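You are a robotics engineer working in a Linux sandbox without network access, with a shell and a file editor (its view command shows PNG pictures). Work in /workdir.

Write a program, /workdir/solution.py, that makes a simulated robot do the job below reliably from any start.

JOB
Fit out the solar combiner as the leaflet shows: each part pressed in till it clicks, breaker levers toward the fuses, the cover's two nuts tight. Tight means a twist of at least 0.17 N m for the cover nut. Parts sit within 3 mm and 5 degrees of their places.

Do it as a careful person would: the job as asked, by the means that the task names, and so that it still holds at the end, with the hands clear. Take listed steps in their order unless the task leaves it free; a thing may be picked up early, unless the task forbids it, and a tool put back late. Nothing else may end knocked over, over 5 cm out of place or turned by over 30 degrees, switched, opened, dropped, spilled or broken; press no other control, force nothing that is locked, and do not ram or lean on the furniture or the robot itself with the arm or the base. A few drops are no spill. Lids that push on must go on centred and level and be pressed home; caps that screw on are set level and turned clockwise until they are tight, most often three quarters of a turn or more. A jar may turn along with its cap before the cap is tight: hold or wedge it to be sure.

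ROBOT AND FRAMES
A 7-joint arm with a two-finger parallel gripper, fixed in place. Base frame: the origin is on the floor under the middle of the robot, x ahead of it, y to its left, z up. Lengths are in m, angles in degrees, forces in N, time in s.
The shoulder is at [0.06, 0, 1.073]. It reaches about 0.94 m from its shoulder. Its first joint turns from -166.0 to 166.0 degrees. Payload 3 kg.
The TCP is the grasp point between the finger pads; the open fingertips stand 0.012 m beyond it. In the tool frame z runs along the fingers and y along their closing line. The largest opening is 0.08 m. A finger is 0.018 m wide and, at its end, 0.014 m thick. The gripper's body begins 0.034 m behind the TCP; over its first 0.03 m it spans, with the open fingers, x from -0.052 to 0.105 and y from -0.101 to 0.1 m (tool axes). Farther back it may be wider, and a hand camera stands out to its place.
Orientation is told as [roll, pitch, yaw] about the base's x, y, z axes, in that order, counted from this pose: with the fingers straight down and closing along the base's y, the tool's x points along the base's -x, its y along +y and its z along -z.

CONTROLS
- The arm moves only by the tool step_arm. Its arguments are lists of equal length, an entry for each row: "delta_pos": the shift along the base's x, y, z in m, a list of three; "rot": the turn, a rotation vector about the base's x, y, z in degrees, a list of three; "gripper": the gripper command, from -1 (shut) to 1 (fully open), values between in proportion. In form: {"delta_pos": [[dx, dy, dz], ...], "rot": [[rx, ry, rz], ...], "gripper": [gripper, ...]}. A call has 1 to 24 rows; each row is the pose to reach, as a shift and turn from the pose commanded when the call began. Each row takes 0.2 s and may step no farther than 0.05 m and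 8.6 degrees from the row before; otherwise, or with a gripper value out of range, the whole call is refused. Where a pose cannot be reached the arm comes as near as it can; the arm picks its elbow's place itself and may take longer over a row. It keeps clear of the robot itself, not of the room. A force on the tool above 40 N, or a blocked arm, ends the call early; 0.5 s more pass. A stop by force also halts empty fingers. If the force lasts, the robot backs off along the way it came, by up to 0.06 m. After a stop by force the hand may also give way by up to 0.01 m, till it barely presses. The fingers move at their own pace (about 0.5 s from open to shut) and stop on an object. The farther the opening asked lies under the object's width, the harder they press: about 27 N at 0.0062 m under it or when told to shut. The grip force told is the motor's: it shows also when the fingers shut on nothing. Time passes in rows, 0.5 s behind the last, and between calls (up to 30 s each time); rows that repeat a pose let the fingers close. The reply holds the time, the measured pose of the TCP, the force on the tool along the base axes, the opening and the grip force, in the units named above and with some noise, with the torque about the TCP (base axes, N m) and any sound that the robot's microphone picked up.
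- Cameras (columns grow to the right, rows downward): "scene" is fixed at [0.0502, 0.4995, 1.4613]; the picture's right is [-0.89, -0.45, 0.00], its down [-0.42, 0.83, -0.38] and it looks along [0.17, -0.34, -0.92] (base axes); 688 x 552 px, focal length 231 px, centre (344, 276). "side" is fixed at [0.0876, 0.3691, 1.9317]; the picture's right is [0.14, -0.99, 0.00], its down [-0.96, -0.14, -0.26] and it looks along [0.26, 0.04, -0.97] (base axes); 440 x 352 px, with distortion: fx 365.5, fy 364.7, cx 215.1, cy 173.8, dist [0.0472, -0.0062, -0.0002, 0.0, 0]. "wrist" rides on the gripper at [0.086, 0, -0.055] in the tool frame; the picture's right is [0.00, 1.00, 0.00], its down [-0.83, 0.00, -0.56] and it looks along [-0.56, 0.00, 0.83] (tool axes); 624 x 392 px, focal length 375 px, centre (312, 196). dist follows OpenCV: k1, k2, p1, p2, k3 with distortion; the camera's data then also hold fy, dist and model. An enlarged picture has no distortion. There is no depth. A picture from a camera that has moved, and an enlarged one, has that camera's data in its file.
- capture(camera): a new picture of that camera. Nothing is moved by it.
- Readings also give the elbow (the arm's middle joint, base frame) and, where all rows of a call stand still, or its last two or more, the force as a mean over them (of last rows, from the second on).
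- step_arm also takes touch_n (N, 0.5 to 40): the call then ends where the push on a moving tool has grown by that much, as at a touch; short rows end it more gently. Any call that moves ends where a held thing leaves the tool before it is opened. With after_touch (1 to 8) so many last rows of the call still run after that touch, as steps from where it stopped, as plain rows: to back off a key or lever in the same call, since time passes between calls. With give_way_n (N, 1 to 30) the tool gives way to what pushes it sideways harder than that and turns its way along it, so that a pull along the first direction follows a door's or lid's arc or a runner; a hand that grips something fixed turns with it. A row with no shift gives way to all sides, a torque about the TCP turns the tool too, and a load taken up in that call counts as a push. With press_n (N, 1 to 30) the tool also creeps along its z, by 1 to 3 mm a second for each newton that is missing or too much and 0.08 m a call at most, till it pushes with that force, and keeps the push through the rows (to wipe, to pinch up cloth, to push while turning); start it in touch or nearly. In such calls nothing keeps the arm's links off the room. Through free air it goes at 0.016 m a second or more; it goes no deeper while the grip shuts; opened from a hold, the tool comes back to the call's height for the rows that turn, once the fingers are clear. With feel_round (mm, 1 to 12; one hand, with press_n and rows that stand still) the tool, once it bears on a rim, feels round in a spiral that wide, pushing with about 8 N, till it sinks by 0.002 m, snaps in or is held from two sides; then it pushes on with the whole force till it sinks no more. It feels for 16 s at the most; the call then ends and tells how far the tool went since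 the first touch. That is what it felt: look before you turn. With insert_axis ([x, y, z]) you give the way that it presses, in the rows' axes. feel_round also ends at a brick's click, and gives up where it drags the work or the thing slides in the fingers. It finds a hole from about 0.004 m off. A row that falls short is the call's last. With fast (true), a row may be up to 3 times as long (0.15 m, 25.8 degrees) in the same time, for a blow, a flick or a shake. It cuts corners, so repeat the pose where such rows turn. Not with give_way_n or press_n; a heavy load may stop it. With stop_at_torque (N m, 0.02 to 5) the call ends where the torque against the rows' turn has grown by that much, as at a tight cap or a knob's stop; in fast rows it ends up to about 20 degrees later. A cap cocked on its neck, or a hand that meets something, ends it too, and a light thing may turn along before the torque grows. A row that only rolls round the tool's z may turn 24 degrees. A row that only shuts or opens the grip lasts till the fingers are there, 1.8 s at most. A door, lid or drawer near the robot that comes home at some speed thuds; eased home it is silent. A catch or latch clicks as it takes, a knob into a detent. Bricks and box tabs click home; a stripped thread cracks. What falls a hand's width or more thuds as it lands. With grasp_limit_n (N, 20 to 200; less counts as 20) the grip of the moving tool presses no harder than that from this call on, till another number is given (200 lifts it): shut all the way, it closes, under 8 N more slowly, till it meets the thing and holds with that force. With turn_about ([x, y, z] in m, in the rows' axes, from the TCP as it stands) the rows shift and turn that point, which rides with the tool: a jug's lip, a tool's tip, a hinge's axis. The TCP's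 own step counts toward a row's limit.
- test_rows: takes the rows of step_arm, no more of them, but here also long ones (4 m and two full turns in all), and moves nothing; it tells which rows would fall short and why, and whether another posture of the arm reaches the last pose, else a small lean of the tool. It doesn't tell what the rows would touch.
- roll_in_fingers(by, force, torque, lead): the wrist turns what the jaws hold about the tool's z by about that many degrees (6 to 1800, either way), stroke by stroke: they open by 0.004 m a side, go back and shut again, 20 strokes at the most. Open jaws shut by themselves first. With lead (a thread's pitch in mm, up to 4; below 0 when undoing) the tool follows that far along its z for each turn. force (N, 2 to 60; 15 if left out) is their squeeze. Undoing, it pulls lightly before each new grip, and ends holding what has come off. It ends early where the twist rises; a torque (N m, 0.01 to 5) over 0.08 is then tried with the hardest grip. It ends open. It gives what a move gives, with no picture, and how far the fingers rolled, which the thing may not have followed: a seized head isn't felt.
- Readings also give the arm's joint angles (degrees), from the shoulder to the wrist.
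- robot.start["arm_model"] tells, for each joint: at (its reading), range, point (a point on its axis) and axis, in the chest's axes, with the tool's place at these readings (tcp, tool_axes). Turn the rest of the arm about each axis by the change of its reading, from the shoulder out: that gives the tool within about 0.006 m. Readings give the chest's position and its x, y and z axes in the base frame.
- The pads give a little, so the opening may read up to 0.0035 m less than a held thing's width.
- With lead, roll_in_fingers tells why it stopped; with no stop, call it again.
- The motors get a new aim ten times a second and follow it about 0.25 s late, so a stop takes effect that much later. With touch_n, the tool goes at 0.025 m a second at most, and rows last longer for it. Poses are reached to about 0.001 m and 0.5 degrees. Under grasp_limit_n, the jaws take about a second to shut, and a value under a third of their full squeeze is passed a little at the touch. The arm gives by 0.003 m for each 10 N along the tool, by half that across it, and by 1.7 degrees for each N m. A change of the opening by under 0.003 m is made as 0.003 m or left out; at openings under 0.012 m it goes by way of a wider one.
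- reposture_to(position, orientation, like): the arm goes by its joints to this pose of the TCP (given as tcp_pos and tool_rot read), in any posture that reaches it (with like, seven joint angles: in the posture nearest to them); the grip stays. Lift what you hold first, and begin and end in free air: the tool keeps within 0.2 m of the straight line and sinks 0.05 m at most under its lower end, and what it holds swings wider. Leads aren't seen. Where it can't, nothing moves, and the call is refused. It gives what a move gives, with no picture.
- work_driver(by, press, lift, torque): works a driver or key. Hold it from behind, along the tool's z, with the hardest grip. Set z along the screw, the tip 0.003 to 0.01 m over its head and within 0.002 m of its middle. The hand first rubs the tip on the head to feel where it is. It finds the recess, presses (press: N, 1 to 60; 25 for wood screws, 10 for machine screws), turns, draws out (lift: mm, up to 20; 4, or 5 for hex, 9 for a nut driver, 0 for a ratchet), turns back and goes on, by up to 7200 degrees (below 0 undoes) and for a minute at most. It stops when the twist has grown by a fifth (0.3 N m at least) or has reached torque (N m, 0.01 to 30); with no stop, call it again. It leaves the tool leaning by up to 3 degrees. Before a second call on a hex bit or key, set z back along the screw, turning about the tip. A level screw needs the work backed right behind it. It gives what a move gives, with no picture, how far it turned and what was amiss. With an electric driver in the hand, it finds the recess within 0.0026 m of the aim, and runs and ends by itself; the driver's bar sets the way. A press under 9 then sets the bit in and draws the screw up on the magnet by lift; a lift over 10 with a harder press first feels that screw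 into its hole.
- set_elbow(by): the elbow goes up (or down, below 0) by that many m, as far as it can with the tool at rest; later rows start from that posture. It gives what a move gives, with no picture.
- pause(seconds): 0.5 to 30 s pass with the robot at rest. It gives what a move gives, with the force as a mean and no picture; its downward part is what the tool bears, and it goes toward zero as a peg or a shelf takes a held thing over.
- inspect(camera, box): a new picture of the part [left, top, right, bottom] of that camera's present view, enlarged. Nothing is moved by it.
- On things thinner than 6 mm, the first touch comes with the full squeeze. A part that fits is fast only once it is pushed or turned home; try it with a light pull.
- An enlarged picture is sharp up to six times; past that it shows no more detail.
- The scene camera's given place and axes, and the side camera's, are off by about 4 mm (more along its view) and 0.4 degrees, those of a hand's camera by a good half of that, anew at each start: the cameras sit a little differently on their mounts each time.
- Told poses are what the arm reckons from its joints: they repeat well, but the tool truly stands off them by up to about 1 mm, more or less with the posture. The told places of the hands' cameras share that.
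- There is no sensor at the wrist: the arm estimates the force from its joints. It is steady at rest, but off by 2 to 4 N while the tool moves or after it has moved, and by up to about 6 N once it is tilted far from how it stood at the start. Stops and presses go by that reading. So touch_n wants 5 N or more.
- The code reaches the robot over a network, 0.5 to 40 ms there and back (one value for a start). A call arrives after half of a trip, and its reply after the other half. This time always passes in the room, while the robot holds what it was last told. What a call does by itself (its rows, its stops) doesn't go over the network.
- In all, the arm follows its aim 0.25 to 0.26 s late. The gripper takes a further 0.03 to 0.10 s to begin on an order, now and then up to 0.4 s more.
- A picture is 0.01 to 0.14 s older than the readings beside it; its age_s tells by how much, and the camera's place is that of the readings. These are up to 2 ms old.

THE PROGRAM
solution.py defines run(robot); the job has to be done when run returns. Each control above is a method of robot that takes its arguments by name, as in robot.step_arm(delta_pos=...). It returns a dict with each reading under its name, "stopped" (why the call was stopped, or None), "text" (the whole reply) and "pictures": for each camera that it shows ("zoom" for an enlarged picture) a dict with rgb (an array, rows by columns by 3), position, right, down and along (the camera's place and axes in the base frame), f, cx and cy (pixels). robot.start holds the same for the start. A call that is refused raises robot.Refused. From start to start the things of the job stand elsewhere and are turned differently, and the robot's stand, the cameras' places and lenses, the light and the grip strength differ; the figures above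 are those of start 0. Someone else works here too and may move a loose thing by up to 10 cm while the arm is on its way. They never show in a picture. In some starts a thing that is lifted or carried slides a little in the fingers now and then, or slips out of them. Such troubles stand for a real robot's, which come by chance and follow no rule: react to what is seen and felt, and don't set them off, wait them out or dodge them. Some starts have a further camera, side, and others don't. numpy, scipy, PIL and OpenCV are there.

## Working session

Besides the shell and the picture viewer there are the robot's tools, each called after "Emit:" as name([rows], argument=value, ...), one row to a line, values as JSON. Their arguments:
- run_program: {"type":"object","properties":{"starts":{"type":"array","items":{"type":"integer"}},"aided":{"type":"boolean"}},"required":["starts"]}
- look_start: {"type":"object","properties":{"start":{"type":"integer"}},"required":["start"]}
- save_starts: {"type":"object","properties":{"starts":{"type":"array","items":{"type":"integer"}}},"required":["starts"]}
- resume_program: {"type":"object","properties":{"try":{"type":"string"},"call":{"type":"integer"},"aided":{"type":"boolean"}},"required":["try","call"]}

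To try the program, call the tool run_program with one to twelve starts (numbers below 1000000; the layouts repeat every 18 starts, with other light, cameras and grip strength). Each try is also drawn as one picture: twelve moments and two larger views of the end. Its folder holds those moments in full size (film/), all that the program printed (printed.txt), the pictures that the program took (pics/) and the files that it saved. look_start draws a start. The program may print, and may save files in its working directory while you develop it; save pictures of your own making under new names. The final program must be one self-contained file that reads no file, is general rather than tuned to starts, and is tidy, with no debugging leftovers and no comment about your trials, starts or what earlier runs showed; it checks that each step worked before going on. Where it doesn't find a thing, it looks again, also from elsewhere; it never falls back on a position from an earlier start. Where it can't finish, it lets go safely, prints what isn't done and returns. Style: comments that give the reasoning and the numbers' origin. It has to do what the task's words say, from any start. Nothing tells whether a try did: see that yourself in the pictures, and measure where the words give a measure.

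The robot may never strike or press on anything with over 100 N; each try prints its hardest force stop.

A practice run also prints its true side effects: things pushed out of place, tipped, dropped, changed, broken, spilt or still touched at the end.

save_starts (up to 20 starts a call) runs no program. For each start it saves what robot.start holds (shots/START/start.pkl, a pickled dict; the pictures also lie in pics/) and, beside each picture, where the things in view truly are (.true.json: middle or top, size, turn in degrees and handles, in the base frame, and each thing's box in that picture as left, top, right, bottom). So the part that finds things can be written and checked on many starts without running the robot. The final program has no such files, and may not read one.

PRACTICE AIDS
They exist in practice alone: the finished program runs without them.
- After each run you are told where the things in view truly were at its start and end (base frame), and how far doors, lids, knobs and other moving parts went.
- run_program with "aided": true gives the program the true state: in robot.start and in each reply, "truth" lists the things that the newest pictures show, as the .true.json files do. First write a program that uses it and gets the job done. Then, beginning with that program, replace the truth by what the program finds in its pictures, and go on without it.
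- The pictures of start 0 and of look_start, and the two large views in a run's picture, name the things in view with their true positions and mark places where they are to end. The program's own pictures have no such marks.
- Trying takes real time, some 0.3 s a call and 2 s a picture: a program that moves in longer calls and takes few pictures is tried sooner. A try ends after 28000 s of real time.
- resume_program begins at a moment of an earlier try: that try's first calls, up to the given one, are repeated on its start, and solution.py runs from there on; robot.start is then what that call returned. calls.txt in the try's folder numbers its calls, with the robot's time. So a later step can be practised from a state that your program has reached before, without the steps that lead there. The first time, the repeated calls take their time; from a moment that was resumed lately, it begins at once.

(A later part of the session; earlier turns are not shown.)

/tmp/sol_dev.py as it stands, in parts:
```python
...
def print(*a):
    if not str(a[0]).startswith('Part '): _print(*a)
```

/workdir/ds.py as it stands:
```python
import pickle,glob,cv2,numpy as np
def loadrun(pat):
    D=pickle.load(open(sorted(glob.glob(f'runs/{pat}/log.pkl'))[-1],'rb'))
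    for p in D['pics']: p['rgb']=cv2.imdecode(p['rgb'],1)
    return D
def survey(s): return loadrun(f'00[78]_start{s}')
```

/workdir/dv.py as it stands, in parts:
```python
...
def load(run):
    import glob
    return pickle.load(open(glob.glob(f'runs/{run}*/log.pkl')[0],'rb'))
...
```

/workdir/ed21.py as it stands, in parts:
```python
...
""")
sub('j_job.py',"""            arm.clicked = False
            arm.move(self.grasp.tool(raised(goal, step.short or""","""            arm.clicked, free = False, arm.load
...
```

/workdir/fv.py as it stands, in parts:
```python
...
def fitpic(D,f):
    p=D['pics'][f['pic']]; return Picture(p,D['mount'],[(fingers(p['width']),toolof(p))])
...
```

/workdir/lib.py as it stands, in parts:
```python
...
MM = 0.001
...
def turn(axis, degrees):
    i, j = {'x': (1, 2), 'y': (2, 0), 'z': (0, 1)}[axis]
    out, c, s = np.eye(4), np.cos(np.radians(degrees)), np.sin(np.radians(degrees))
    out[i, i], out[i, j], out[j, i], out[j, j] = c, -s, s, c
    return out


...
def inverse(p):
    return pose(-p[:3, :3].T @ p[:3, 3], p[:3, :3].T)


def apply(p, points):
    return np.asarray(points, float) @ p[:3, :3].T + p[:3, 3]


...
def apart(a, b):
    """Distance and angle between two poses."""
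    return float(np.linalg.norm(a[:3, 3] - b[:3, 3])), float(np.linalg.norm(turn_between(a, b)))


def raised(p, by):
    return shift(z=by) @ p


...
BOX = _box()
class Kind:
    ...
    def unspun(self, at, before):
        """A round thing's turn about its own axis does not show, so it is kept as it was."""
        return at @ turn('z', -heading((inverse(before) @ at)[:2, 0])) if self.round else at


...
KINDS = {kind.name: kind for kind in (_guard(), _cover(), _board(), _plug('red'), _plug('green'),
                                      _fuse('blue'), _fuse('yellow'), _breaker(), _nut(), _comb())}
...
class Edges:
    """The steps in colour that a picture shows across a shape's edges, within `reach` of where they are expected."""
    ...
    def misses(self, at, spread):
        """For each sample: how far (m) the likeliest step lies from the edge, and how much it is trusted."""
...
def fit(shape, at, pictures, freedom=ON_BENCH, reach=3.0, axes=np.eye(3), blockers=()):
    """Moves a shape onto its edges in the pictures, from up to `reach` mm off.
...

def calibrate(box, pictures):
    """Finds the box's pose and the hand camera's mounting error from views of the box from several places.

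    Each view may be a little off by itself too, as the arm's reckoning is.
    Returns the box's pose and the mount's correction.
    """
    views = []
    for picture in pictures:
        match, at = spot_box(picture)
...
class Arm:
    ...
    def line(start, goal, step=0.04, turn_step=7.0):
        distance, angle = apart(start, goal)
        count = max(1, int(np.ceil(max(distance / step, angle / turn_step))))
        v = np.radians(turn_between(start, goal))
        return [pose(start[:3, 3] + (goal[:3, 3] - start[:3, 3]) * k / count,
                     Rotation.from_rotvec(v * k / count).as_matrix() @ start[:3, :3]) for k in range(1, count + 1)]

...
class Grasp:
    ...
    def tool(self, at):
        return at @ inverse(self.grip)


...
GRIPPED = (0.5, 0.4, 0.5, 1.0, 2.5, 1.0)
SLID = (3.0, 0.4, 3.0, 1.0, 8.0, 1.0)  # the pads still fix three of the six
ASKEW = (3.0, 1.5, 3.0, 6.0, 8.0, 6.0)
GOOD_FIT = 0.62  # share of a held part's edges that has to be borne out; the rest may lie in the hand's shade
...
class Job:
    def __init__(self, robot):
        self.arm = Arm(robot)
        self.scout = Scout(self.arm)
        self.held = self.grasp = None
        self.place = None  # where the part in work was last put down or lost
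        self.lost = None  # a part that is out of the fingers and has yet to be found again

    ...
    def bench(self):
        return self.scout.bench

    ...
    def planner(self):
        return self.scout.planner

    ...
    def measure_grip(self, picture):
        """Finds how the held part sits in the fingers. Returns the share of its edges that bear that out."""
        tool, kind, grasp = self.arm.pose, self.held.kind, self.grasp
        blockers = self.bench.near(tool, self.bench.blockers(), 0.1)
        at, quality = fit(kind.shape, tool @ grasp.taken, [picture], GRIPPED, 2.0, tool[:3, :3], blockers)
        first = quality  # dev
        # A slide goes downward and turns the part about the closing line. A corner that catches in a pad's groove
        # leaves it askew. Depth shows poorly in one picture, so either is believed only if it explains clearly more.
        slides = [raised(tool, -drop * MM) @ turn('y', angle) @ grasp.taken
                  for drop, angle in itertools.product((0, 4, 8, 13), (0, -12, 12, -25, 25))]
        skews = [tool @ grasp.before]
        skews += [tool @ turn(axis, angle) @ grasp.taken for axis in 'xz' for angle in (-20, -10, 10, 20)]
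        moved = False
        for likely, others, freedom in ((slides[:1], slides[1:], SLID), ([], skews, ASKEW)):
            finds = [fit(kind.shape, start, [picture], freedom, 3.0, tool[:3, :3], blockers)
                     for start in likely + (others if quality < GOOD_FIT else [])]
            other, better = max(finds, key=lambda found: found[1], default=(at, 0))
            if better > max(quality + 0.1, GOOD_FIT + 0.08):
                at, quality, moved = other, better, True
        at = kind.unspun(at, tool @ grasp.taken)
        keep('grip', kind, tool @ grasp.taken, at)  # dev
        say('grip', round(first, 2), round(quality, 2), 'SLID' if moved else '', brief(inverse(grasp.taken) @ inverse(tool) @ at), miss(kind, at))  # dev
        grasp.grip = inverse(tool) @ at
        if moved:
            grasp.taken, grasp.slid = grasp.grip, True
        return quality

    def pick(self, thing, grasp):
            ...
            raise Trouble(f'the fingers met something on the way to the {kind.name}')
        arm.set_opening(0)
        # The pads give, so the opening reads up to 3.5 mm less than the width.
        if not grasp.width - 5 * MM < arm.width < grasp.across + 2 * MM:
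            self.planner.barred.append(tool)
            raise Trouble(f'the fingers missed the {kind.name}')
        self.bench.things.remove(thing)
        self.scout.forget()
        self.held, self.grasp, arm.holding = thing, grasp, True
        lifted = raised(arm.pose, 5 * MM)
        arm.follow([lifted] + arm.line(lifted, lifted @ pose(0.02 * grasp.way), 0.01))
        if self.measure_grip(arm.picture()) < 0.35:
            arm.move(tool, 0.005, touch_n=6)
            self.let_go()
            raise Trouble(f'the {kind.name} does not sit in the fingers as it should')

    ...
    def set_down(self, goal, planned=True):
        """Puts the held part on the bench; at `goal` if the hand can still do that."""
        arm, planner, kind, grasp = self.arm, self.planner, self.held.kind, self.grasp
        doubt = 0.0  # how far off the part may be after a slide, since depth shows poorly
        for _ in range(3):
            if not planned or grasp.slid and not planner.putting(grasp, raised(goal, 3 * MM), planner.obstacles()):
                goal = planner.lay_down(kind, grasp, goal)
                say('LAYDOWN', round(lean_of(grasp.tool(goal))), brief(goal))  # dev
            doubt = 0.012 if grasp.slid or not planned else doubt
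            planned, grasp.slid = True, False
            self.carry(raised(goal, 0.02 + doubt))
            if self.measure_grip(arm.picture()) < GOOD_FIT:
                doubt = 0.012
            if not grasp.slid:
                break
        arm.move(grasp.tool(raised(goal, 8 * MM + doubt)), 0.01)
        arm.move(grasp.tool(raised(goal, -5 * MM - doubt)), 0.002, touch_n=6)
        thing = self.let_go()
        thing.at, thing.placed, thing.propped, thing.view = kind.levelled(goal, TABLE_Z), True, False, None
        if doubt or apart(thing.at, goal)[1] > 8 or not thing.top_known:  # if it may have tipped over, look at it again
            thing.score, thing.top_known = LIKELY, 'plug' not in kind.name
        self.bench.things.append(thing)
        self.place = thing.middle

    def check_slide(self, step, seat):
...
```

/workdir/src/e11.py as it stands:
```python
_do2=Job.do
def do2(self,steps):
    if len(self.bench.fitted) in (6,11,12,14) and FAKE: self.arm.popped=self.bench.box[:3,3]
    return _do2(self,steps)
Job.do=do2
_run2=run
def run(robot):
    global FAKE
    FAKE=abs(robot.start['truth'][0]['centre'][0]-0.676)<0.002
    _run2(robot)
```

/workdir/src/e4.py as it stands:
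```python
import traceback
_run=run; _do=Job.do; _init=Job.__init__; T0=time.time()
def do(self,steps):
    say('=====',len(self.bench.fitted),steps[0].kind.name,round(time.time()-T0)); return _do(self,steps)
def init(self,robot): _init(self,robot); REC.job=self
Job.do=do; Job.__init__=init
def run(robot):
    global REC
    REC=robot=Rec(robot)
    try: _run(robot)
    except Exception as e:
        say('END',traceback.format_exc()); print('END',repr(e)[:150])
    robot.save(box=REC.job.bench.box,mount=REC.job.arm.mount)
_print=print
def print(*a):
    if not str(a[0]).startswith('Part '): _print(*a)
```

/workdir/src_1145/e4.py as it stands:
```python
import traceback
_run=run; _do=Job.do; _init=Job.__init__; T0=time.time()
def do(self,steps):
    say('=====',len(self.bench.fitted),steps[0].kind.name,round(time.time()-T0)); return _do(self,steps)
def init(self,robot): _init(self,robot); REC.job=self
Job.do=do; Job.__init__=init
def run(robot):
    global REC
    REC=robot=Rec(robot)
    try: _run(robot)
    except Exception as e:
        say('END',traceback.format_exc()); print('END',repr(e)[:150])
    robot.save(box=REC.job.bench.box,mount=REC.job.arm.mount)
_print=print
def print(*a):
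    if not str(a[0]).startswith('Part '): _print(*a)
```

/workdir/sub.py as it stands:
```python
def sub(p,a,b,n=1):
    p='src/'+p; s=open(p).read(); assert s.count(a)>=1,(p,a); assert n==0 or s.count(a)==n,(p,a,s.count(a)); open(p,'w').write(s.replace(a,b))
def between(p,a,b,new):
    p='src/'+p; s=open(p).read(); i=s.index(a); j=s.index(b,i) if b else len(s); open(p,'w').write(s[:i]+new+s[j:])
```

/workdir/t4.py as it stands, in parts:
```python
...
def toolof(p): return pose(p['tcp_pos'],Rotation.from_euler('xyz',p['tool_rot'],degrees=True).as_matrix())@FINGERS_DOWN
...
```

```bash
cd /workdir && sed -n 1,5p t4.py; grep -n "loadrun" t*.py | grep def; cat > t49.py <<'EOF'
import sys,glob,pickle,multiprocessing as mp
from fv import *
NM={'blue string fuse':'blue fuse','yellow string fuse':'yellow fuse','circuit breaker':'breaker','red surge plug':'red plug','green surge plug':'green plug'}
def stats(shape,at,P,bl):
    e=Edges(P,shape,at,1.0*MM,bl)
    if not len(e): return 0,0,0,0
    tr=e.misses(at,.5*MM)[1]
    eye=apply(inverse(at),P.eye); s=eye-shape.point
    sil={tuple(p) for p in shape.point[(s*shape.n1).sum(1)*(s*shape.n2).sum(1)<0]}
    o=np.array([tuple(p) in sil for p in e.own])
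    return tr.mean(),len(e),tr[o].mean() if o.any() else 0,int(o.sum())
def one(r):
    try: D=loadrun(r)
    except Exception as e: return []
    out=[]
    for f in D['fits']:
        if f['what']!='grip': continue
        if r=='041_start101' and f['pic']>70: break
        p=D['pics'][f['pic']]; kind=KINDS[f['kind']]
        T=[t for t in (p['truth'] or []) if NM.get(t['name'],t['name'])==kind.name]
        if not T: continue
        P=fitpic(D,f); tool=toolof(p); b=f['before']; sh=kind.shape; bl=[(BOX,D['box'])]
        t=min(T,key=lambda t:np.linalg.norm(apply(b,kind.bulk.middle)-t['centre']))
        def row(tag,at,q):
            c=apply(at,kind.bulk.middle); tilt=np.degrees(np.arccos(np.clip(at[2,2],-1,1)))
            return dict(tag=tag,q=q,st=stats(sh,at,P,bl),d=(np.array(t['centre'])-c)/MM,tilt=tilt,rel=inverse(b)@at,relt=inverse(tool)@at)
        at,q=fit(sh,b,[P],GRIPPED,2.0,tool[:3,:3],bl); rows=[row('base',at,q)]
        rows.append(row('s0',*fit(sh,b,[P],SLID,3.0,tool[:3,:3],bl)))
        if q<0.68:
            tk=inverse(tool)@b
            for drop,ang in list(itertools.product((0,4,8,13),(0,-12,12,-25,25)))[1:]:
                rows.append(row('s',*fit(sh,raised(tool,-drop*MM)@turn('y',ang)@tk,[P],SLID,3.0,tool[:3,:3],bl)))
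            for st in [b]+[tool@turn(ax,a)@tk for ax in 'xz' for a in (-20,-10,10,20)]:
                rows.append(row('k',*fit(sh,st,[P],ASKEW,3.0,tool[:3,:3],bl)))
        out.append(dict(run=r,pic=f['pic'],kind=kind.name,ttilt=t.get('tilt'),rows=rows,taken=inverse(tool)@b))
    return out
if __name__=='__main__':
    runs=[p[5:] for n in ('031','033','037','041') for p in sorted(glob.glob(f'runs/{n}_start*'))]
    with mp.Pool(2) as pool: res=sum(pool.map(one,runs,1),[])
    pickle.dump(res,open('grips.pkl','wb')); print(len(res))
EOF
OMP_NUM_THREADS=1 OPENBLAS_NUM_THREADS=1 timeout 560 python3 t49.py
```

```text
import sys,time,lib
from lib import *
from ds import *; from truth import *
cal=pickle.load(open('cal.pkl','rb'))
NM={'blue string fuse':'blue fuse','yellow string fuse':'yellow fuse','circuit breaker':'breaker','red surge plug':'red plug','green surge plug':'green plug'}
2519
```

```bash
cd /workdir && cat > t50.py <<'EOF'
import pickle,numpy as np,collections
R=pickle.load(open('grips.pkl','rb'))
def err(g,r):
    t=g['ttilt']; dt=0
    if t is not None:
        dt=abs(t-r['tilt'])
        if 'fuse' in g['kind'] and 'guard' not in g['kind']: dt=0
        if 'plug' in g['kind']: dt=min(dt,abs(180-t-r['tilt']))
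    return np.linalg.norm(r['d'])+dt/3
def old(g):
    rows=g['rows']; b=rows[0]; q=b['q']; q0=q
    for tags in (('s0','s') if q<.62 else ('s0',),None):
        if tags is None: tags=('k',) if q<.62 else ()
        c=[r for r in rows if r['tag'] in tags]
        if c:
            o=max(c,key=lambda r:r['q'])
            if o['q']>max(q+.1,.70): b=o;q=o['q']
    return b
def rule(ok):
    def f(g):
        rows=g['rows']; b=rows[0]; q=b['q']
        for tags in (('s0','s') if q<.62 else ('s0',),None):
            if tags is None: tags=('k',) if q<.62 else ()
            c=[r for r in rows if r['tag'] in tags and ok(r,b)]
            if c:
                o=max(c,key=lambda r:r['q'])
                if o['q']>max(q+.1,.70): b=o;q=o['q']
        return b
    return f
if __name__=='__main__':
    for g in R:
        o=old(g); b=g['rows'][0]
        if o is not b:
            eb,eo=err(g,b),err(g,o)
            if abs(eb-eo)>1.2:
                f=lambda r:'%.2f n%3d|%.2f n%3d'%r['st']
                print('GOOD' if eo<eb else 'BAD ',g['run'][:3]+g['run'][9:],g['pic'],g['kind'][-5:],o['tag'],'%.1f>%.1f'%(eb,eo),f(b),'->',f(o))
EOF
python3 t50.py | sort | cut -c1-110
```

```text
BAD  03173 134 r nut s 1.4>15.6 0.59 n 40|0.54 n 26 -> 0.79 n 18|0.79 n 18
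BAD  03179 113 r nut s 1.3>21.2 0.60 n 47|0.56 n 31 -> 0.74 n 18|0.74 n 18
BAD  03181 124 r nut s 1.1>11.0 0.57 n 35|0.58 n 22 -> 0.77 n 14|0.77 n 14
BAD  03181 67 b bar k 2.1>3.3 0.41 n196|0.36 n 99 -> 0.74 n204|0.83 n107
BAD  03181 71 b bar s0 1.4>2.9 0.69 n 19|0.88 n  9 -> 0.75 n 19|0.95 n  9
BAD  03182 66 b bar s 1.5>18.8 0.51 n 38|0.68 n 19 -> 0.74 n 39|0.96 n 20
BAD  03183 31  plug s0 2.2>11.7 0.71 n 45|0.75 n 27 -> 0.90 n 47|0.90 n 29
BAD  03384 123  fuse s0 2.0>5.6 0.70 n 92|0.72 n 71 -> 0.88 n 83|0.87 n 63
BAD  03384 182 r nut s 1.9>11.6 0.61 n 41|0.53 n 26 -> 0.81 n 24|0.81 n 24
BAD  03385 168 r nut s 1.3>12.9 0.47 n 42|0.49 n 26 -> 0.80 n 16|0.80 n 16
BAD  03385 25  plug s0 0.9>5.1 0.71 n 70|0.96 n 18 -> 0.88 n 54|0.98 n 18
BAD  03387 178  fuse s0 1.6>5.0 0.64 n 82|0.67 n 62 -> 0.79 n 83|0.77 n 63
BAD  03388 519 r nut s0 2.6>5.2 0.78 n 48|0.76 n 32 -> 0.91 n 48|0.94 n 32
BAD  03390 336 r nut s 4.2>10.7 0.61 n 48|0.68 n 35 -> 0.69 n 40|0.69 n 40
BAD  037101 104 guard s0 0.6>4.0 0.78 n 50|0.76 n 34 -> 0.89 n 50|0.89 n 34
BAD  037102 109 r nut s 1.4>11.3 0.47 n 38|0.51 n 23 -> 0.75 n 15|0.75 n 15
BAD  037103 115 cover s0 1.9>4.3 0.67 n 94|0.71 n 50 -> 0.77 n 92|0.81 n 50
BAD  037103 19  plug s0 2.6>5.0 0.66 n 52|0.85 n 18 -> 0.80 n 54|0.92 n 18
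BAD  03797 33  plug s 0.9>8.8 0.59 n 89|0.58 n 44 -> 0.71 n100|0.67 n 32
BAD  03797 51  plug s0 0.7>2.1 0.85 n 81|0.99 n 44 -> 0.97 n 59|0.98 n 40
BAD  03798 43  plug s 1.4>17.7 0.61 n 77|0.33 n 42 -> 0.71 n126|0.60 n 72
BAD  03799 128 r nut s 1.1>4.4 0.56 n 38|0.53 n 23 -> 0.71 n 38|0.81 n 22
BAD  03799 13  plug s 6.2>13.9 0.61 n 78|0.83 n 20 -> 0.67 n 75|0.52 n 37
BAD  041101 32  plug s0 2.0>9.2 0.71 n 51|0.80 n 33 -> 0.78 n 57|0.76 n 39
BAD  041101 41  plug s0 1.8>11.3 0.70 n 45|0.90 n 27 -> 0.86 n 49|0.85 n 31
BAD  041101 51  plug s0 1.4>11.1 0.70 n 45|0.86 n 27 -> 0.86 n 49|0.84 n 31
BAD  041101 60  plug s0 2.2>10.6 0.73 n 46|0.86 n 28 -> 0.87 n 49|0.85 n 31
BAD  041101 69  plug s0 1.3>9.2 0.71 n 47|0.96 n 29 -> 0.85 n 51|0.83 n 33
GOOD 03173 83 b bar s 26.2>2.7 0.34 n181|0.26 n121 -> 0.70 n184|0.58 n 86
GOOD 03176 12  plug k 3.3>1.5 0.34 n101|0.31 n 66 -> 0.72 n 99|0.85 n 64
GOOD 03178 134  fuse s 3.0>1.0 0.64 n 67|0.63 n 43 -> 0.87 n 72|0.86 n 46
GOOD 03178 48  plug s 24.7>14.7 0.37 n 49|0.24 n 31 -> 0.72 n 57|0.71 n 39
GOOD 03391 83 eaker s0 4.2>1.5 0.43 n145|0.57 n 96 -> 0.84 n170|0.88 n108
GOOD 03393 288 guard s 3.3>0.9 0.60 n152|0.51 n106 -> 0.80 n150|0.79 n104
GOOD 03393 309 guard s0 8.3>1.8 0.43 n152|0.27 n106 -> 0.75 n148|0.75 n103
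GOOD 03393 318 guard s 2.9>1.3 0.60 n152|0.52 n106 -> 0.79 n150|0.77 n104
GOOD 03393 322 guard s 5.3>0.8 0.23 n151|0.28 n105 -> 0.79 n128|0.80 n 97
GOOD 03393 332 guard s 7.6>1.4 0.41 n152|0.26 n106 -> 0.76 n151|0.75 n105
GOOD 03393 343 guard s 8.8>1.6 0.19 n152|0.22 n106 -> 0.73 n149|0.71 n104
GOOD 03393 354 guard s 5.5>2.1 0.37 n151|0.49 n105 -> 0.73 n148|0.69 n103
GOOD 037105 133 cover s0 5.0>1.1 0.63 n 92|0.55 n 50 -> 0.77 n 92|0.88 n 50
GOOD 03794 12  plug k 3.5>1.9 0.32 n 83|0.28 n 60 -> 0.72 n 95|0.86 n 60
GOOD 03795 31  plug s 13.5>1.0 0.54 n 84|0.60 n 44 -> 0.88 n106|0.96 n 71
GOOD 03795 96 b bar s0 5.0>1.3 0.35 n184|0.28 n124 -> 0.88 n188|0.85 n128
GOOD 03796 74 b bar s 5.6>1.2 0.38 n183|0.31 n123 -> 0.88 n187|0.84 n127
GOOD 041112 66 eaker s 7.2>0.5 0.33 n139|0.41 n 90 -> 0.84 n194|0.87 n127
GOOD 041130 74 b bar s 6.3>2.0 0.42 n180|0.61 n120 -> 0.89 n204|0.91 n129
GOOD 04194 135 guard s 7.1>0.9 0.35 n152|0.37 n106 -> 0.81 n168|0.87 n122
```

```bash
cd /workdir && cat > t51.py <<'EOF'
from t50 import *
from scipy.spatial.transform import Rotation
S=lambda r:r['st'][0]*r['st'][1]
So=lambda r:r['st'][2]*r['st'][3]
ang=lambda r:np.degrees(Rotation.from_matrix(r['rel'][:3,:3]).magnitude())
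def ev(name,f):
    e=np.array([err(g,f(g)) for g in R]); print('%-28s'%name,'mean %.3f'%e.mean(),[(int((e>t).sum())) for t in (3,4,6,8,12)],sum(f(g) is not g['rows'][0] for g in R))
ev('base',lambda g:g['rows'][0]); ev('old',old); ev('oracle',lambda g:min(g['rows'],key=lambda r:err(g,r)))
for d in (5,10,13,16,19,22,26): ev(f'dS>{d}',rule(lambda r,b:S(r)>S(b)+d))
for d in (0,5,10):
  for k in (.5,1,1.5,2): ev(f'dS>{d}+{k}*ang',rule(lambda r,b:S(r)>S(b)+d+k*ang(r)))
for k in (1.2,1.3,1.4,1.5): ev(f'S>{k}',rule(lambda r,b:S(r)>S(b)*k))
f=rule(lambda r,b:S(r)>S(b)+10+ang(r))
for g in R:
    e=err(g,f(g))
    if e>5:
        o=min(g['rows'],key=lambda r:err(g,r)); b=g['rows'][0]; fm=lambda r:'%s e%.1f %.2f n%d a%.0f'%(r['tag'],err(g,r),r['q'],r['st'][1],ang(r))
        print(g['run'][:3]+g['run'][9:],g['pic'],g['kind'][-5:],fm(b),'|',fm(f(g)) if f(g) is not b else '','| best',fm(o))
EOF
python3 t51.py | cut -c1-130
```

```text
base                         mean 1.481 [89, 51, 36, 29, 20] 0
old                          mean 1.517 [92, 61, 44, 42, 24] 73
oracle                       mean 1.323 [52, 30, 25, 23, 16] 806
dS>5                         mean 1.483 [85, 54, 38, 36, 21] 54
dS>10                        mean 1.457 [75, 44, 33, 31, 19] 43
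dS>13                        mean 1.446 [72, 41, 30, 28, 19] 37
dS>16                        mean 1.445 [72, 41, 30, 28, 19] 36
dS>19                        mean 1.443 [72, 41, 30, 26, 19] 33
dS>22                        mean 1.444 [73, 41, 30, 26, 19] 31
dS>26                        mean 1.446 [73, 40, 29, 26, 19] 28
dS>0+0.5*ang                 mean 1.472 [83, 52, 36, 33, 20] 52
dS>0+1*ang                   mean 1.456 [78, 47, 32, 29, 19] 47
dS>0+1.5*ang                 mean 1.455 [78, 47, 30, 27, 19] 45
dS>0+2*ang                   mean 1.457 [74, 43, 30, 27, 20] 42
dS>5+0.5*ang                 mean 1.451 [76, 45, 31, 28, 19] 44
dS>5+1*ang                   mean 1.450 [75, 44, 29, 27, 19] 42
dS>5+1.5*ang                 mean 1.442 [69, 38, 28, 26, 19] 39
dS>5+2*ang                   mean 1.450 [69, 38, 29, 27, 20] 38
dS>10+0.5*ang                mean 1.446 [72, 41, 30, 28, 19] 40
dS>10+1*ang                  mean 1.443 [70, 39, 29, 26, 19] 35
dS>10+1.5*ang                mean 1.442 [68, 37, 29, 26, 19] 34
dS>10+2*ang                  mean 1.452 [69, 38, 30, 27, 20] 32
S>1.2                        mean 1.479 [81, 50, 38, 36, 21] 50
S>1.3                        mean 1.464 [76, 45, 34, 32, 20] 40
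S>1.4                        mean 1.452 [74, 42, 31, 27, 20] 29
S>1.5                        mean 1.446 [74, 41, 30, 26, 19] 27
03173 135 r nut base e15.2 0.78 n21 a1 |  | best base e15.2 0.78 n21 a1
03176 71 b bar base e21.4 0.97 n29 a0 |  | best base e21.4 0.97 n29 a0
03178 48  plug base e24.7 0.38 n49 a6 |  | best s e3.0 0.62 n63 a2
03179 114 r nut base e20.1 0.56 n18 a1 |  | best s e11.3 0.59 n52 a27
03181 125 r nut base e10.7 0.78 n16 a0 |  | best base e10.7 0.78 n16 a0
03182 67 b bar base e18.0 0.75 n39 a1 |  | best s0 e17.9 0.97 n39 a1
03182 68 b bar base e19.0 0.73 n39 a0 |  | best base e19.0 0.73 n39 a0
03183 32  plug base e11.4 0.90 n47 a1 |  | best base e11.4 0.90 n47 a1
03384 211 r nut base e14.4 0.75 n66 a1 |  | best s0 e14.1 0.75 n65 a0
03385 55  plug base e6.0 0.84 n100 a0 |  | best s0 e3.1 0.69 n96 a4
03385 169 r nut base e12.7 0.77 n15 a2 |  | best s0 e12.7 0.85 n18 a2
03388 520 r nut base e6.0 0.92 n46 a0 |  | best base e6.0 0.92 n46 a0
03392 173 guard base e63.1 0.97 n27 a0 |  | best s0 e63.0 0.97 n27 a0
03392 174 guard base e18.0 0.95 n28 a1 |  | best base e18.0 0.95 n28 a1
03392 176 guard base e17.2 0.64 n97 a1 |  | best s e12.8 0.29 n116 a13
03392 177 guard base e77.1 0.59 n98 a0 |  | best s e56.0 0.24 n110 a15
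037102 110 r nut base e12.8 0.74 n16 a2 |  | best base e12.8 0.74 n16 a2
037103 123 r nut base e12.8 0.71 n53 a0 |  | best base e12.8 0.71 n53 a0
037104 26  plug base e5.1 0.71 n86 a0 |  | best s0 e3.2 0.79 n78 a1
037105 21  plug base e25.0 0.29 n77 a1 |  | best s e12.0 0.42 n91 a15
03795 42  plug base e28.9 0.24 n84 a3 |  | best s e14.6 0.33 n131 a28
03795 43  plug base e35.6 0.67 n48 a0 |  | best s e19.7 0.40 n77 a20
03798 43  plug base e1.4 0.61 n77 a1 | s e17.7 0.72 n126 a16 | best s0 e0.6 0.61 n85 a1
03799 13  plug base e6.2 0.61 n78 a0 |  | best s e1.0 0.82 n70 a3
03799 14  plug base e15.2 0.91 n72 a0 |  | best base e15.2 0.91 n72 a0
041101 33  plug base e8.7 0.79 n57 a1 |  | best s0 e7.7 0.83 n64 a9
041101 42  plug base e11.5 0.86 n49 a0 |  | best s0 e11.4 0.88 n35 a7
041101 52  plug base e11.2 0.86 n49 a1 |  | best s0 e8.5 0.92 n47 a6
041101 61  plug base e11.5 0.88 n49 a1 |  | best s0 e11.4 0.88 n35 a7
041101 70  plug base e10.4 0.87 n50 a1 |  | best s0 e10.3 0.89 n53 a6
```

```bash
cd /workdir && cat > ed22.py <<'EOF'
from sub import *
sub('f_fit.py',"""def calibrate(box, pictures):""",'''def support(shape, at, picture, blockers):
    """How many of a shape's edge samples a picture bears out."""
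    edges = Edges(picture, shape, at, MM, blockers)
    return edges.misses(at, 0.5 * MM)[1].sum() if len(edges) else 0.0


def calibrate(box, pictures):''')
between('j_job.py',"        # A slide goes downward and turns","        at = kind.unspun(at, tool @ grasp.taken)",'''        # A slide goes downward and turns the part about the closing line. A corner that catches in a pad's groove
        # leaves it askew. Depth shows poorly in one picture, and a turn may merely hide edges that lie in shade.
        # So either is believed only if it bears out more edge samples: 8 more, and 1.5 for each degree of turn.
        slides = [raised(tool, -drop * MM) @ turn('y', angle) @ grasp.taken
                  for drop, angle in itertools.product((0, 4, 8, 13), (0, -12, 12, -25, 25))]
        skews = [tool @ grasp.before]
        skews += [tool @ turn(axis, angle) @ grasp.taken for axis in 'xz' for angle in (-20, -10, 10, 20)]
        moved = False
        for likely, others, freedom in ((slides[:1], slides[1:], SLID), ([], skews, ASKEW)):
            finds = [fit(kind.shape, start, [picture], freedom, 3.0, tool[:3, :3], blockers)
                     for start in likely + (others if quality < GOOD_FIT else [])]
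            needed = support(kind.shape, at, picture, blockers) + 8
            finds = [(other, better) for other, better in finds if better > max(quality + 0.1, GOOD_FIT + 0.08)
                     and support(kind.shape, other, picture, blockers) > needed + 1.5 * apart(other, slides[0])[1]]
            if finds:
                (at, quality), moved = max(finds, key=lambda found: found[1]), True
''')
sub('j_job.py',"""        self.held = self.grasp = None
""","""        self.held = self.grasp = self.taken_from = None
""")
sub('j_job.py',"""        self.held, self.grasp, arm.holding = thing, grasp, True
""","""        self.held, self.grasp, self.taken_from, arm.holding = thing, grasp, tool, True
""")
sub('j_job.py',"""        self.bench.things.append(thing)
        self.place = thing.middle
""","""        if doubt:  # should it come to lie where it was taken from, the same trouble is not to come round again
            planner.barred.append(self.taken_from)
        self.bench.things.append(thing)
        self.place = thing.middle
""")
EOF
python3 ed22.py; sed -n '/def unspun/,/^$/p' src/d_models.py; ./build.sh src/x_dev.py src/e4.py src/e11.py; awk 'length>120' lib.py | grep -v "# dev"
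```

```text
    def unspun(self, at, before):
        """A round thing's turn about its own axis does not show, so it is kept as it was."""
        return at @ turn('z', -heading((inverse(before) @ at)[:2, 0])) if self.round else at
```

```bash
cd /workdir && cat > ed23.py <<'EOF'
from sub import *
between('j_job.py',"        moved = False\n        for likely","        at = kind.unspun(at, tool @ grasp.taken)",'''        moved = False

        def merit(other):
            turned = min(apart(other, expected)[1] for expected in (slides[0], skews[0]))
            return support(kind.shape, other, picture, blockers) - 1.5 * turned

        for likely, others, freedom in ((slides[:1], slides[1:], SLID), ([], skews, ASKEW)):
            finds = [fit(kind.shape, start, [picture], freedom, 3.0, tool[:3, :3], blockers)
                     for start in likely + (others if quality < GOOD_FIT else [])]
            finds = [(other, better) for other, better in finds if better > max(quality + 0.1, GOOD_FIT + 0.08)
                     and merit(other) > support(kind.shape, at, picture, blockers) + 8]
            if finds:
                (at, quality), moved = max(finds, key=lambda found: found[1]), True
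''')
EOF
python3 ed23.py; ./build.sh src/x_dev.py src/e4.py src/e11.py; awk 'length>120' lib.py | grep -v "# dev"; cat sm.sh
```

```text
#!/bin/sh
# sm.sh RUNPREFIX : drops and troubles per start
for d in runs/$1_start*; do echo "$(basename $d | cut -c10-) $(tail -1 $d/printed.txt | cut -c1-60 | sed 's/The combiner is fitted out./ok/'): $(awk '/^## =====/{k=$3} /^## (TROUBLE|LOST|NUDGE|UNWIND|FELT|LAYDOWN|NOPLAN|ROOM)/{ if($0!~/slipped out/) printf "<%s>%s; ",k,substr($0,4,62)}' $d/trace.txt | sed 's/\.0\b//g; s/, /,/g; s/TROUBLE the //g; s/LOST at /L/g' | cut -c1-${W:-420})"; done
```

Emit:
run_program(starts=[101,106,107,108,109,110,111,113], aided=true)

```text
start 101: the program ran to its end; ended at 1270 s after 656 calls; force stops 0; side effects: none; picture: runs/042_start101/film.png
truly, at the start (base frame, m): clear cover middle [0.676, -0.212, 0.787], turned 77.0 degrees; blue string fuse middle [0.549, 0.483, 0.755], turned -87.0 degrees; yellow string fuse middle [0.551, 0.443, 0.755], turned -87.0 degrees; yellow string fuse middle [0.556, 0.363, 0.755], turned -87.0 degrees; blue string fuse middle [0.553, 0.403, 0.755], turned -87.0 degrees; fuse guard middle [0.799, 0.414, 0.766], turned -133.0 degrees; red surge plug middle [0.458, 0.531, 0.749], turned 139.0 degrees; circuit breaker middle [0.451, -0.072, 0.777], turned -90.0 degrees; green surge plug middle [0.644, 0.584, 0.749], turned -102.0 degrees; circuit breaker middle [0.472, -0.189, 0.777], turned -89.0 degrees; red surge plug middle [0.665, 0.329, 0.749], turned -179.0 degrees; circuit breaker middle [0.479, -0.234, 0.777], turned -83.0 degrees; comb bar middle [0.749, 0.278, 0.746], turned 11.0 degrees; cover nut middle [0.451, 0.459, 0.752], turned 170.0 degrees; cover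 nut middle [0.481, 0.402, 0.752], turned -77.0 degrees
truly, at the end (base frame, m): clear cover middle [0.61, 0.105, 0.814], turned 90.0 degrees; blue string fuse middle [0.559, 0.057, 0.767], turned -90.0 degrees; yellow string fuse middle [0.559, 0.121, 0.767], turned -90.0 degrees; yellow string fuse middle [0.558, 0.089, 0.767], turned -90.0 degrees; blue string fuse middle [0.559, 0.153, 0.767], turned -90.0 degrees; fuse guard middle [0.558, 0.105, 0.772], turned -90.0 degrees; red surge plug middle [0.65, 0.129, 0.783], turned 90.0 degrees; circuit breaker middle [0.65, 0.081, 0.793], turned -90.0 degrees; green surge plug middle [0.65, 0.151, 0.783], turned -90.0 degrees; circuit breaker middle [0.65, 0.059, 0.793], turned -90.0 degrees; red surge plug middle [0.65, 0.172, 0.783], turned 90.0 degrees; circuit breaker middle [0.65, 0.038, 0.793], turned -90.0 degrees; comb bar middle [0.681, 0.06, 0.813], turned -90.0 degrees; cover nut middle [0.61, 0.002, 0.852], turned 173.0 degrees; cover nut middle [0.61, 0.208, 0.852], turned -105.0 degrees; leaflet middle [0.919, 0.101, 0.873], turned -91.0 degrees
The combiner is fitted out.

start 106: the program ran to its end; ended at 1006 s after 487 calls; force stops 0; side effects: none; picture: runs/042_start106/film.png
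truly, at the start (base frame, m): clear cover middle [0.244, -0.649, 0.787], turned -127.0 degrees; blue string fuse middle [0.655, -0.011, 0.755], turned -137.0 degrees; yellow string fuse middle [0.626, -0.038, 0.755], turned -137.0 degrees; yellow string fuse middle [0.567, -0.092, 0.755], turned -137.0 degrees; blue string fuse middle [0.596, -0.065, 0.755], turned -137.0 degrees; fuse guard middle [0.741, -0.281, 0.766], turned 148.0 degrees; red surge plug middle [0.371, -0.2, 0.749], turned 160.0 degrees; circuit breaker middle [0.193, -0.409, 0.777], turned -153.0 degrees; green surge plug middle [0.804, -0.163, 0.749], turned -113.0 degrees; circuit breaker middle [0.157, -0.466, 0.777], turned -117.0 degrees; red surge plug middle [0.536, -0.009, 0.749], turned -52.0 degrees; circuit breaker middle [0.094, -0.534, 0.777], turned -143.0 degrees; comb bar middle [0.47, -0.082, 0.746], turned 153.0 degrees; cover nut middle [0.457, -0.161, 0.752], turned 116.0 degrees; cover nut middle [0.666, -0.399, 0.752], turned -177.0 degrees; fuse board middle [0.592, -0.069, 0.749], turned -137.0 degrees
truly, at the end (base frame, m): clear cover middle [0.435, -0.357, 0.814], turned -135.0 degrees; blue string fuse middle [0.364, -0.355, 0.767], turned -135.0 degrees; yellow string fuse middle [0.387, -0.332, 0.767], turned -135.0 degrees; yellow string fuse middle [0.41, -0.31, 0.767], turned -135.0 degrees; blue string fuse middle [0.432, -0.287, 0.767], turned -135.0 degrees; fuse guard middle [0.398, -0.32, 0.772], turned -135.0 degrees; red surge plug middle [0.51, -0.338, 0.783], turned 45.0 degrees; circuit breaker middle [0.446, -0.402, 0.793], turned -135.0 degrees; green surge plug middle [0.495, -0.353, 0.783], turned -135.0 degrees; circuit breaker middle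 [0.431, -0.418, 0.793], turned -135.0 degrees; red surge plug middle [0.48, -0.368, 0.783], turned -135.0 degrees; circuit breaker middle [0.416, -0.433, 0.793], turned -135.0 degrees; comb bar middle [0.453, -0.44, 0.813], turned -134.0 degrees; cover nut middle [0.508, -0.284, 0.852], turned 132.0 degrees; cover nut middle [0.362, -0.43, 0.852], turned -71.0 degrees; leaflet middle [0.61, -0.673, 0.873], turned -134.0 degrees
The combiner is fitted out.

start 107: the program ran to its end; ended at 1039 s after 487 calls; force stops 1, the hardest at 40 N; side effects: none; picture: runs/042_start107/film.png
truly, at the start (base frame, m): clear cover middle [0.73, 0.143, 0.787], turned 133.0 degrees; blue string fuse middle [0.189, 0.642, 0.755], turned -73.0 degrees; yellow string fuse middle [0.201, 0.604, 0.755], turned -73.0 degrees; yellow string fuse middle [0.224, 0.527, 0.755], turned -73.0 degrees; blue string fuse middle [0.212, 0.566, 0.755], turned -73.0 degrees; fuse guard middle [0.353, 0.7, 0.766], turned 156.0 degrees; red surge plug middle [0.094, 0.765, 0.749], turned 58.0 degrees; circuit breaker middle [0.495, 0.103, 0.777], turned -42.0 degrees; green surge plug middle [0.068, 0.719, 0.749], turned 139.0 degrees; circuit breaker middle [0.499, 0.193, 0.777], turned -51.0 degrees; red surge plug middle [0.103, 0.463, 0.749], turned 63.0 degrees; circuit breaker middle [0.59, 0.03, 0.777], turned -79.0 degrees; comb bar middle [0.423, 0.556, 0.746], turned -72.0 degrees; cover nut middle [0.263, 0.291, 0.752], turned -84.0 degrees; cover nut middle [0.278, 0.405, 0.752], turned 123.0 degrees
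truly, at the end (base frame, m): clear cover middle [0.428, 0.365, 0.814], turned 135.0 degrees; blue string fuse middle [0.425, 0.294, 0.767], turned -45.0 degrees; yellow string fuse middle [0.403, 0.316, 0.767], turned -45.0 degrees; yellow string fuse middle [0.38, 0.339, 0.767], turned -45.0 degrees; blue string fuse middle [0.357, 0.361, 0.767], turned -45.0 degrees; fuse guard middle [0.391, 0.327, 0.772], turned 135.0 degrees; red surge plug middle [0.439, 0.409, 0.783], turned 135.0 degrees; circuit breaker middle [0.488, 0.36, 0.793], turned -45.0 degrees; green surge plug middle [0.424, 0.425, 0.783], turned 135.0 degrees; circuit breaker middle [0.473, 0.375, 0.793], turned -45.0 degrees; red surge plug middle [0.409, 0.44, 0.783], turned -45.0 degrees; circuit breaker middle [0.503, 0.345, 0.793], turned -45.0 degrees; comb bar middle [0.51, 0.382, 0.813], turned -45.0 degrees; cover nut middle [0.355, 0.437, 0.852], turned 22.0 degrees; cover nut middle [0.501, 0.291, 0.852], turned 119.0 degrees; leaflet middle [0.673, 0.57, 0.873], turned -57.0 degrees
The combiner is fitted out.

start 108: the program ran to its end; ended at 1034 s after 480 calls; force stops 0; side effects: none; picture: runs/042_start108/film.png
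truly, at the start (base frame, m): clear cover middle [0.718, 0.274, 0.787], turned -38.0 degrees; blue string fuse middle [0.072, 0.58, 0.755], turned -35.0 degrees; yellow string fuse middle [0.105, 0.557, 0.755], turned -35.0 degrees; yellow string fuse middle [0.171, 0.511, 0.755], turned -35.0 degrees; blue string fuse middle [0.138, 0.534, 0.755], turned -35.0 degrees; fuse guard middle [0.32, 0.74, 0.766], turned -67.0 degrees; red surge plug middle [0.183, 0.636, 0.749], turned 110.0 degrees; circuit breaker middle [0.51, 0.239, 0.777], turned -34.0 degrees; green surge plug middle [0.474, 0.635, 0.749], turned 36.0 degrees; circuit breaker middle [0.561, 0.146, 0.777], turned -44.0 degrees; red surge plug middle [0.037, 0.753, 0.749], turned 72.0 degrees; circuit breaker middle [0.649, 0.09, 0.777], turned -37.0 degrees; comb bar middle [0.539, 0.555, 0.746], turned 95.0 degrees; cover nut middle [0.238, 0.675, 0.752], turned -97.0 degrees; cover nut middle [0.601, 0.498, 0.752], turned -116.0 degrees; fuse board middle [0.143, 0.53, 0.749], turned -35.0 degrees
truly, at the end (base frame, m): clear cover middle [0.428, 0.435, 0.814], turned -45.0 degrees; blue string fuse middle [0.425, 0.365, 0.767], turned -45.0 degrees; yellow string fuse middle [0.403, 0.387, 0.767], turned -45.0 degrees; yellow string fuse middle [0.379, 0.409, 0.767], turned -45.0 degrees; blue string fuse middle [0.358, 0.432, 0.767], turned -45.0 degrees; fuse guard middle [0.391, 0.398, 0.772], turned -45.0 degrees; red surge plug middle [0.409, 0.51, 0.783], turned 135.0 degrees; circuit breaker middle [0.473, 0.446, 0.793], turned -45.0 degrees; green surge plug middle [0.424, 0.495, 0.783], turned -45.0 degrees; circuit breaker middle [0.488, 0.431, 0.793], turned -45.0 degrees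; red surge plug middle [0.439, 0.48, 0.783], turned 135.0 degrees; circuit breaker middle [0.503, 0.416, 0.793], turned -45.0 degrees; comb bar middle [0.51, 0.453, 0.813], turned 136.0 degrees; cover nut middle [0.355, 0.508, 0.852], turned 147.0 degrees; cover nut middle [0.501, 0.362, 0.852], turned 94.0 degrees; leaflet middle [0.624, 0.722, 0.873], turned -42.0 degrees
The combiner is fitted out.

start 109: the program ran to its end; ended at 1115 s after 531 calls; force stops 0; side effects: none; picture: runs/042_start109/film.png
truly, at the start (base frame, m): clear cover middle [0.682, 0.246, 0.787], turned -50.0 degrees; blue string fuse middle [0.046, 0.644, 0.755], turned -47.0 degrees; yellow string fuse middle [0.073, 0.615, 0.755], turned -47.0 degrees; yellow string fuse middle [0.128, 0.556, 0.755], turned -47.0 degrees; blue string fuse middle [0.101, 0.585, 0.755], turned -47.0 degrees; fuse guard middle [0.143, 0.804, 0.766], turned -147.0 degrees; red surge plug middle [0.237, 0.59, 0.749], turned 156.0 degrees; circuit breaker middle [0.475, 0.218, 0.777], turned -70.0 degrees; green surge plug middle [0.385, 0.649, 0.749], turned -79.0 degrees; circuit breaker middle [0.488, 0.121, 0.777], turned -20.0 degrees; red surge plug middle [0.178, 0.391, 0.749], turned -163.0 degrees; circuit breaker middle [0.567, 0.102, 0.777], turned -57.0 degrees; comb bar middle [0.507, 0.532, 0.746], turned 78.0 degrees; cover nut middle [0.382, 0.745, 0.752], turned 136.0 degrees; cover nut middle [0.355, 0.226, 0.752], turned 127.0 degrees; fuse board middle [0.105, 0.581, 0.749], turned -47.0 degrees
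truly, at the end (base frame, m): clear cover middle [0.393, 0.4, 0.814], turned -45.0 degrees; blue string fuse middle [0.39, 0.329, 0.767], turned -45.0 degrees; yellow string fuse middle [0.367, 0.352, 0.767], turned -45.0 degrees; yellow string fuse middle [0.345, 0.374, 0.767], turned -45.0 degrees; blue string fuse middle [0.322, 0.397, 0.767], turned -45.0 degrees; fuse guard middle [0.356, 0.363, 0.772], turned 135.0 degrees; red surge plug middle [0.405, 0.444, 0.783], turned 135.0 degrees; circuit breaker middle [0.453, 0.396, 0.793], turned -45.0 degrees; green surge plug middle [0.389, 0.459, 0.783], turned -45.0 degrees; circuit breaker middle [0.438, 0.411, 0.793], turned -45.0 degrees; red surge plug middle [0.374, 0.475, 0.783], turned 135.0 degrees; circuit breaker middle [0.468, 0.38, 0.793], turned -44.0 degrees; comb bar middle [0.475, 0.418, 0.813], turned -45.0 degrees; cover nut middle [0.465, 0.327, 0.852], turned 149.0 degrees; cover nut middle [0.32, 0.472, 0.852], turned 171.0 degrees; leaflet middle [0.671, 0.615, 0.873], turned -45.0 degrees
The combiner is fitted out.

start 110: the program ran to its end; ended at 1096 s after 526 calls; force stops 0; side effects: none; picture: runs/042_start110/film.png
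truly, at the start (base frame, m): clear cover middle [0.776, 0.247, 0.787], turned 54.0 degrees; blue string fuse middle [0.067, 0.618, 0.755], turned -43.0 degrees; yellow string fuse middle [0.097, 0.591, 0.755], turned -43.0 degrees; yellow string fuse middle [0.155, 0.536, 0.755], turned -43.0 degrees; blue string fuse middle [0.126, 0.564, 0.755], turned -43.0 degrees; fuse guard middle [0.223, 0.688, 0.766], turned 9.0 degrees; red surge plug middle [0.332, 0.605, 0.749], turned -54.0 degrees; circuit breaker middle [0.497, 0.25, 0.777], turned -77.0 degrees; green surge plug middle [0.417, 0.661, 0.749], turned -25.0 degrees; circuit breaker middle [0.509, 0.172, 0.777], turned -42.0 degrees; red surge plug middle [0.549, 0.521, 0.749], turned -168.0 degrees; circuit breaker middle [0.576, 0.1, 0.777], turned -57.0 degrees; comb bar middle [0.206, 0.415, 0.746], turned -147.0 degrees; cover nut middle [0.334, 0.27, 0.752], turned -36.0 degrees; cover nut middle [0.137, 0.453, 0.752], turned -150.0 degrees; fuse board middle [0.13, 0.559, 0.749], turned -43.0 degrees
truly, at the end (base frame, m): clear cover middle [0.428, 0.435, 0.814], turned 135.0 degrees; blue string fuse middle [0.425, 0.365, 0.767], turned -45.0 degrees; yellow string fuse middle [0.38, 0.41, 0.767], turned -45.0 degrees; yellow string fuse middle [0.403, 0.387, 0.767], turned -45.0 degrees; blue string fuse middle [0.357, 0.432, 0.767], turned -45.0 degrees; fuse guard middle [0.391, 0.398, 0.772], turned -45.0 degrees; red surge plug middle [0.409, 0.51, 0.783], turned -46.0 degrees; circuit breaker middle [0.488, 0.431, 0.793], turned -45.0 degrees; green surge plug middle [0.425, 0.495, 0.783], turned -45.0 degrees; circuit breaker middle [0.473, 0.446, 0.793], turned -45.0 degrees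; red surge plug middle [0.439, 0.48, 0.783], turned 135.0 degrees; circuit breaker middle [0.503, 0.416, 0.793], turned -45.0 degrees; comb bar middle [0.51, 0.453, 0.813], turned 135.0 degrees; cover nut middle [0.501, 0.362, 0.852], turned 67.0 degrees; cover nut middle [0.355, 0.508, 0.852], turned -51.0 degrees; leaflet middle [0.659, 0.64, 0.873], turned -42.0 degrees
The combiner is fitted out.

start 111: the program ran to its end; ended at 1106 s after 521 calls; force stops 0; side effects: none; picture: runs/042_start111/film.png
truly, at the start (base frame, m): clear cover middle [0.763, 0.25, 0.787], turned -33.0 degrees; blue string fuse middle [0.051, 0.639, 0.755], turned -32.0 degrees; yellow string fuse middle [0.085, 0.618, 0.755], turned -32.0 degrees; yellow string fuse middle [0.152, 0.575, 0.755], turned -32.0 degrees; blue string fuse middle [0.119, 0.597, 0.755], turned -32.0 degrees; fuse guard middle [0.256, 0.633, 0.766], turned 126.0 degrees; red surge plug middle [0.197, 0.431, 0.749], turned -110.0 degrees; circuit breaker middle [0.45, 0.204, 0.777], turned -52.0 degrees; green surge plug middle [0.487, 0.629, 0.749], turned 1.0 degrees; circuit breaker middle [0.489, 0.183, 0.777], turned -46.0 degrees; red surge plug middle [0.381, 0.615, 0.749], turned 114.0 degrees; circuit breaker middle [0.573, 0.077, 0.777], turned -38.0 degrees; comb bar middle [0.333, 0.328, 0.746], turned 4.0 degrees; cover nut middle [0.108, 0.477, 0.752], turned -88.0 degrees; cover nut middle [0.498, 0.53, 0.752], turned 17.0 degrees
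truly, at the end (base frame, m): clear cover middle [0.428, 0.435, 0.814], turned -45.0 degrees; blue string fuse middle [0.358, 0.432, 0.767], turned -45.0 degrees; yellow string fuse middle [0.403, 0.387, 0.767], turned -45.0 degrees; yellow string fuse middle [0.379, 0.409, 0.767], turned -45.0 degrees; blue string fuse middle [0.425, 0.364, 0.767], turned -45.0 degrees; fuse guard middle [0.391, 0.398, 0.772], turned 135.0 degrees; red surge plug middle [0.439, 0.48, 0.783], turned 135.0 degrees; circuit breaker middle [0.473, 0.446, 0.793], turned -45.0 degrees; green surge plug middle [0.424, 0.495, 0.783], turned -45.0 degrees; circuit breaker middle [0.488, 0.431, 0.793], turned -45.0 degrees; red surge plug middle [0.409, 0.51, 0.783], turned 135.0 degrees; circuit breaker middle [0.503, 0.416, 0.793], turned -45.0 degrees; comb bar middle [0.51, 0.453, 0.813], turned 135.0 degrees; cover nut middle [0.355, 0.508, 0.852], turned -163.0 degrees; cover nut middle [0.501, 0.362, 0.852], turned -162.0 degrees; leaflet middle [0.657, 0.675, 0.873], turned -45.0 degrees
The combiner is fitted out.

start 113: the program ran to its end; ended at 1304 s after 618 calls; force stops 0; side effects: none; picture: runs/042_start113/film.png
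truly, at the start (base frame, m): clear cover middle [0.701, -0.367, 0.787], turned 85.0 degrees; blue string fuse middle [0.504, 0.379, 0.755], turned -99.0 degrees; yellow string fuse middle [0.498, 0.339, 0.755], turned -99.0 degrees; yellow string fuse middle [0.486, 0.26, 0.755], turned -99.0 degrees; blue string fuse middle [0.492, 0.3, 0.755], turned -99.0 degrees; fuse guard middle [0.742, 0.366, 0.766], turned 20.0 degrees; red surge plug middle [0.659, 0.17, 0.749], turned -80.0 degrees; circuit breaker middle [0.455, -0.201, 0.777], turned -62.0 degrees; green surge plug middle [0.711, 0.258, 0.749], turned -37.0 degrees; circuit breaker middle [0.51, -0.28, 0.777], turned -73.0 degrees; red surge plug middle [0.726, 0.059, 0.749], turned 60.0 degrees; circuit breaker middle [0.412, -0.341, 0.777], turned -85.0 degrees; comb bar middle [0.386, 0.202, 0.746], turned -66.0 degrees; cover nut middle [0.619, 0.234, 0.752], turned 28.0 degrees; cover nut middle [0.601, 0.436, 0.752], turned -123.0 degrees
truly, at the end (base frame, m): clear cover middle [0.56, 0.006, 0.814], turned 90.0 degrees; blue string fuse middle [0.509, -0.043, 0.767], turned -90.0 degrees; yellow string fuse middle [0.508, -0.011, 0.767], turned -90.0 degrees; yellow string fuse middle [0.509, 0.021, 0.767], turned -90.0 degrees; blue string fuse middle [0.509, 0.053, 0.767], turned -90.0 degrees; fuse guard middle [0.508, 0.005, 0.772], turned 90.0 degrees; red surge plug middle [0.6, 0.072, 0.783], turned 90.0 degrees; circuit breaker middle [0.6, -0.019, 0.793], turned -90.0 degrees; green surge plug middle [0.6, 0.05, 0.783], turned 90.0 degrees; circuit breaker middle [0.6, -0.04, 0.793], turned -90.0 degrees; red surge plug middle [0.6, 0.029, 0.783], turned 90.0 degrees; circuit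 breaker middle [0.6, -0.062, 0.793], turned -90.0 degrees; comb bar middle [0.631, -0.041, 0.813], turned -90.0 degrees; cover nut middle [0.56, 0.108, 0.852], turned 167.0 degrees; cover nut middle [0.56, -0.098, 0.852], turned 77.0 degrees; leaflet middle [0.886, 0.071, 0.873], turned -90.0 degrees
The combiner is fitted out.
```

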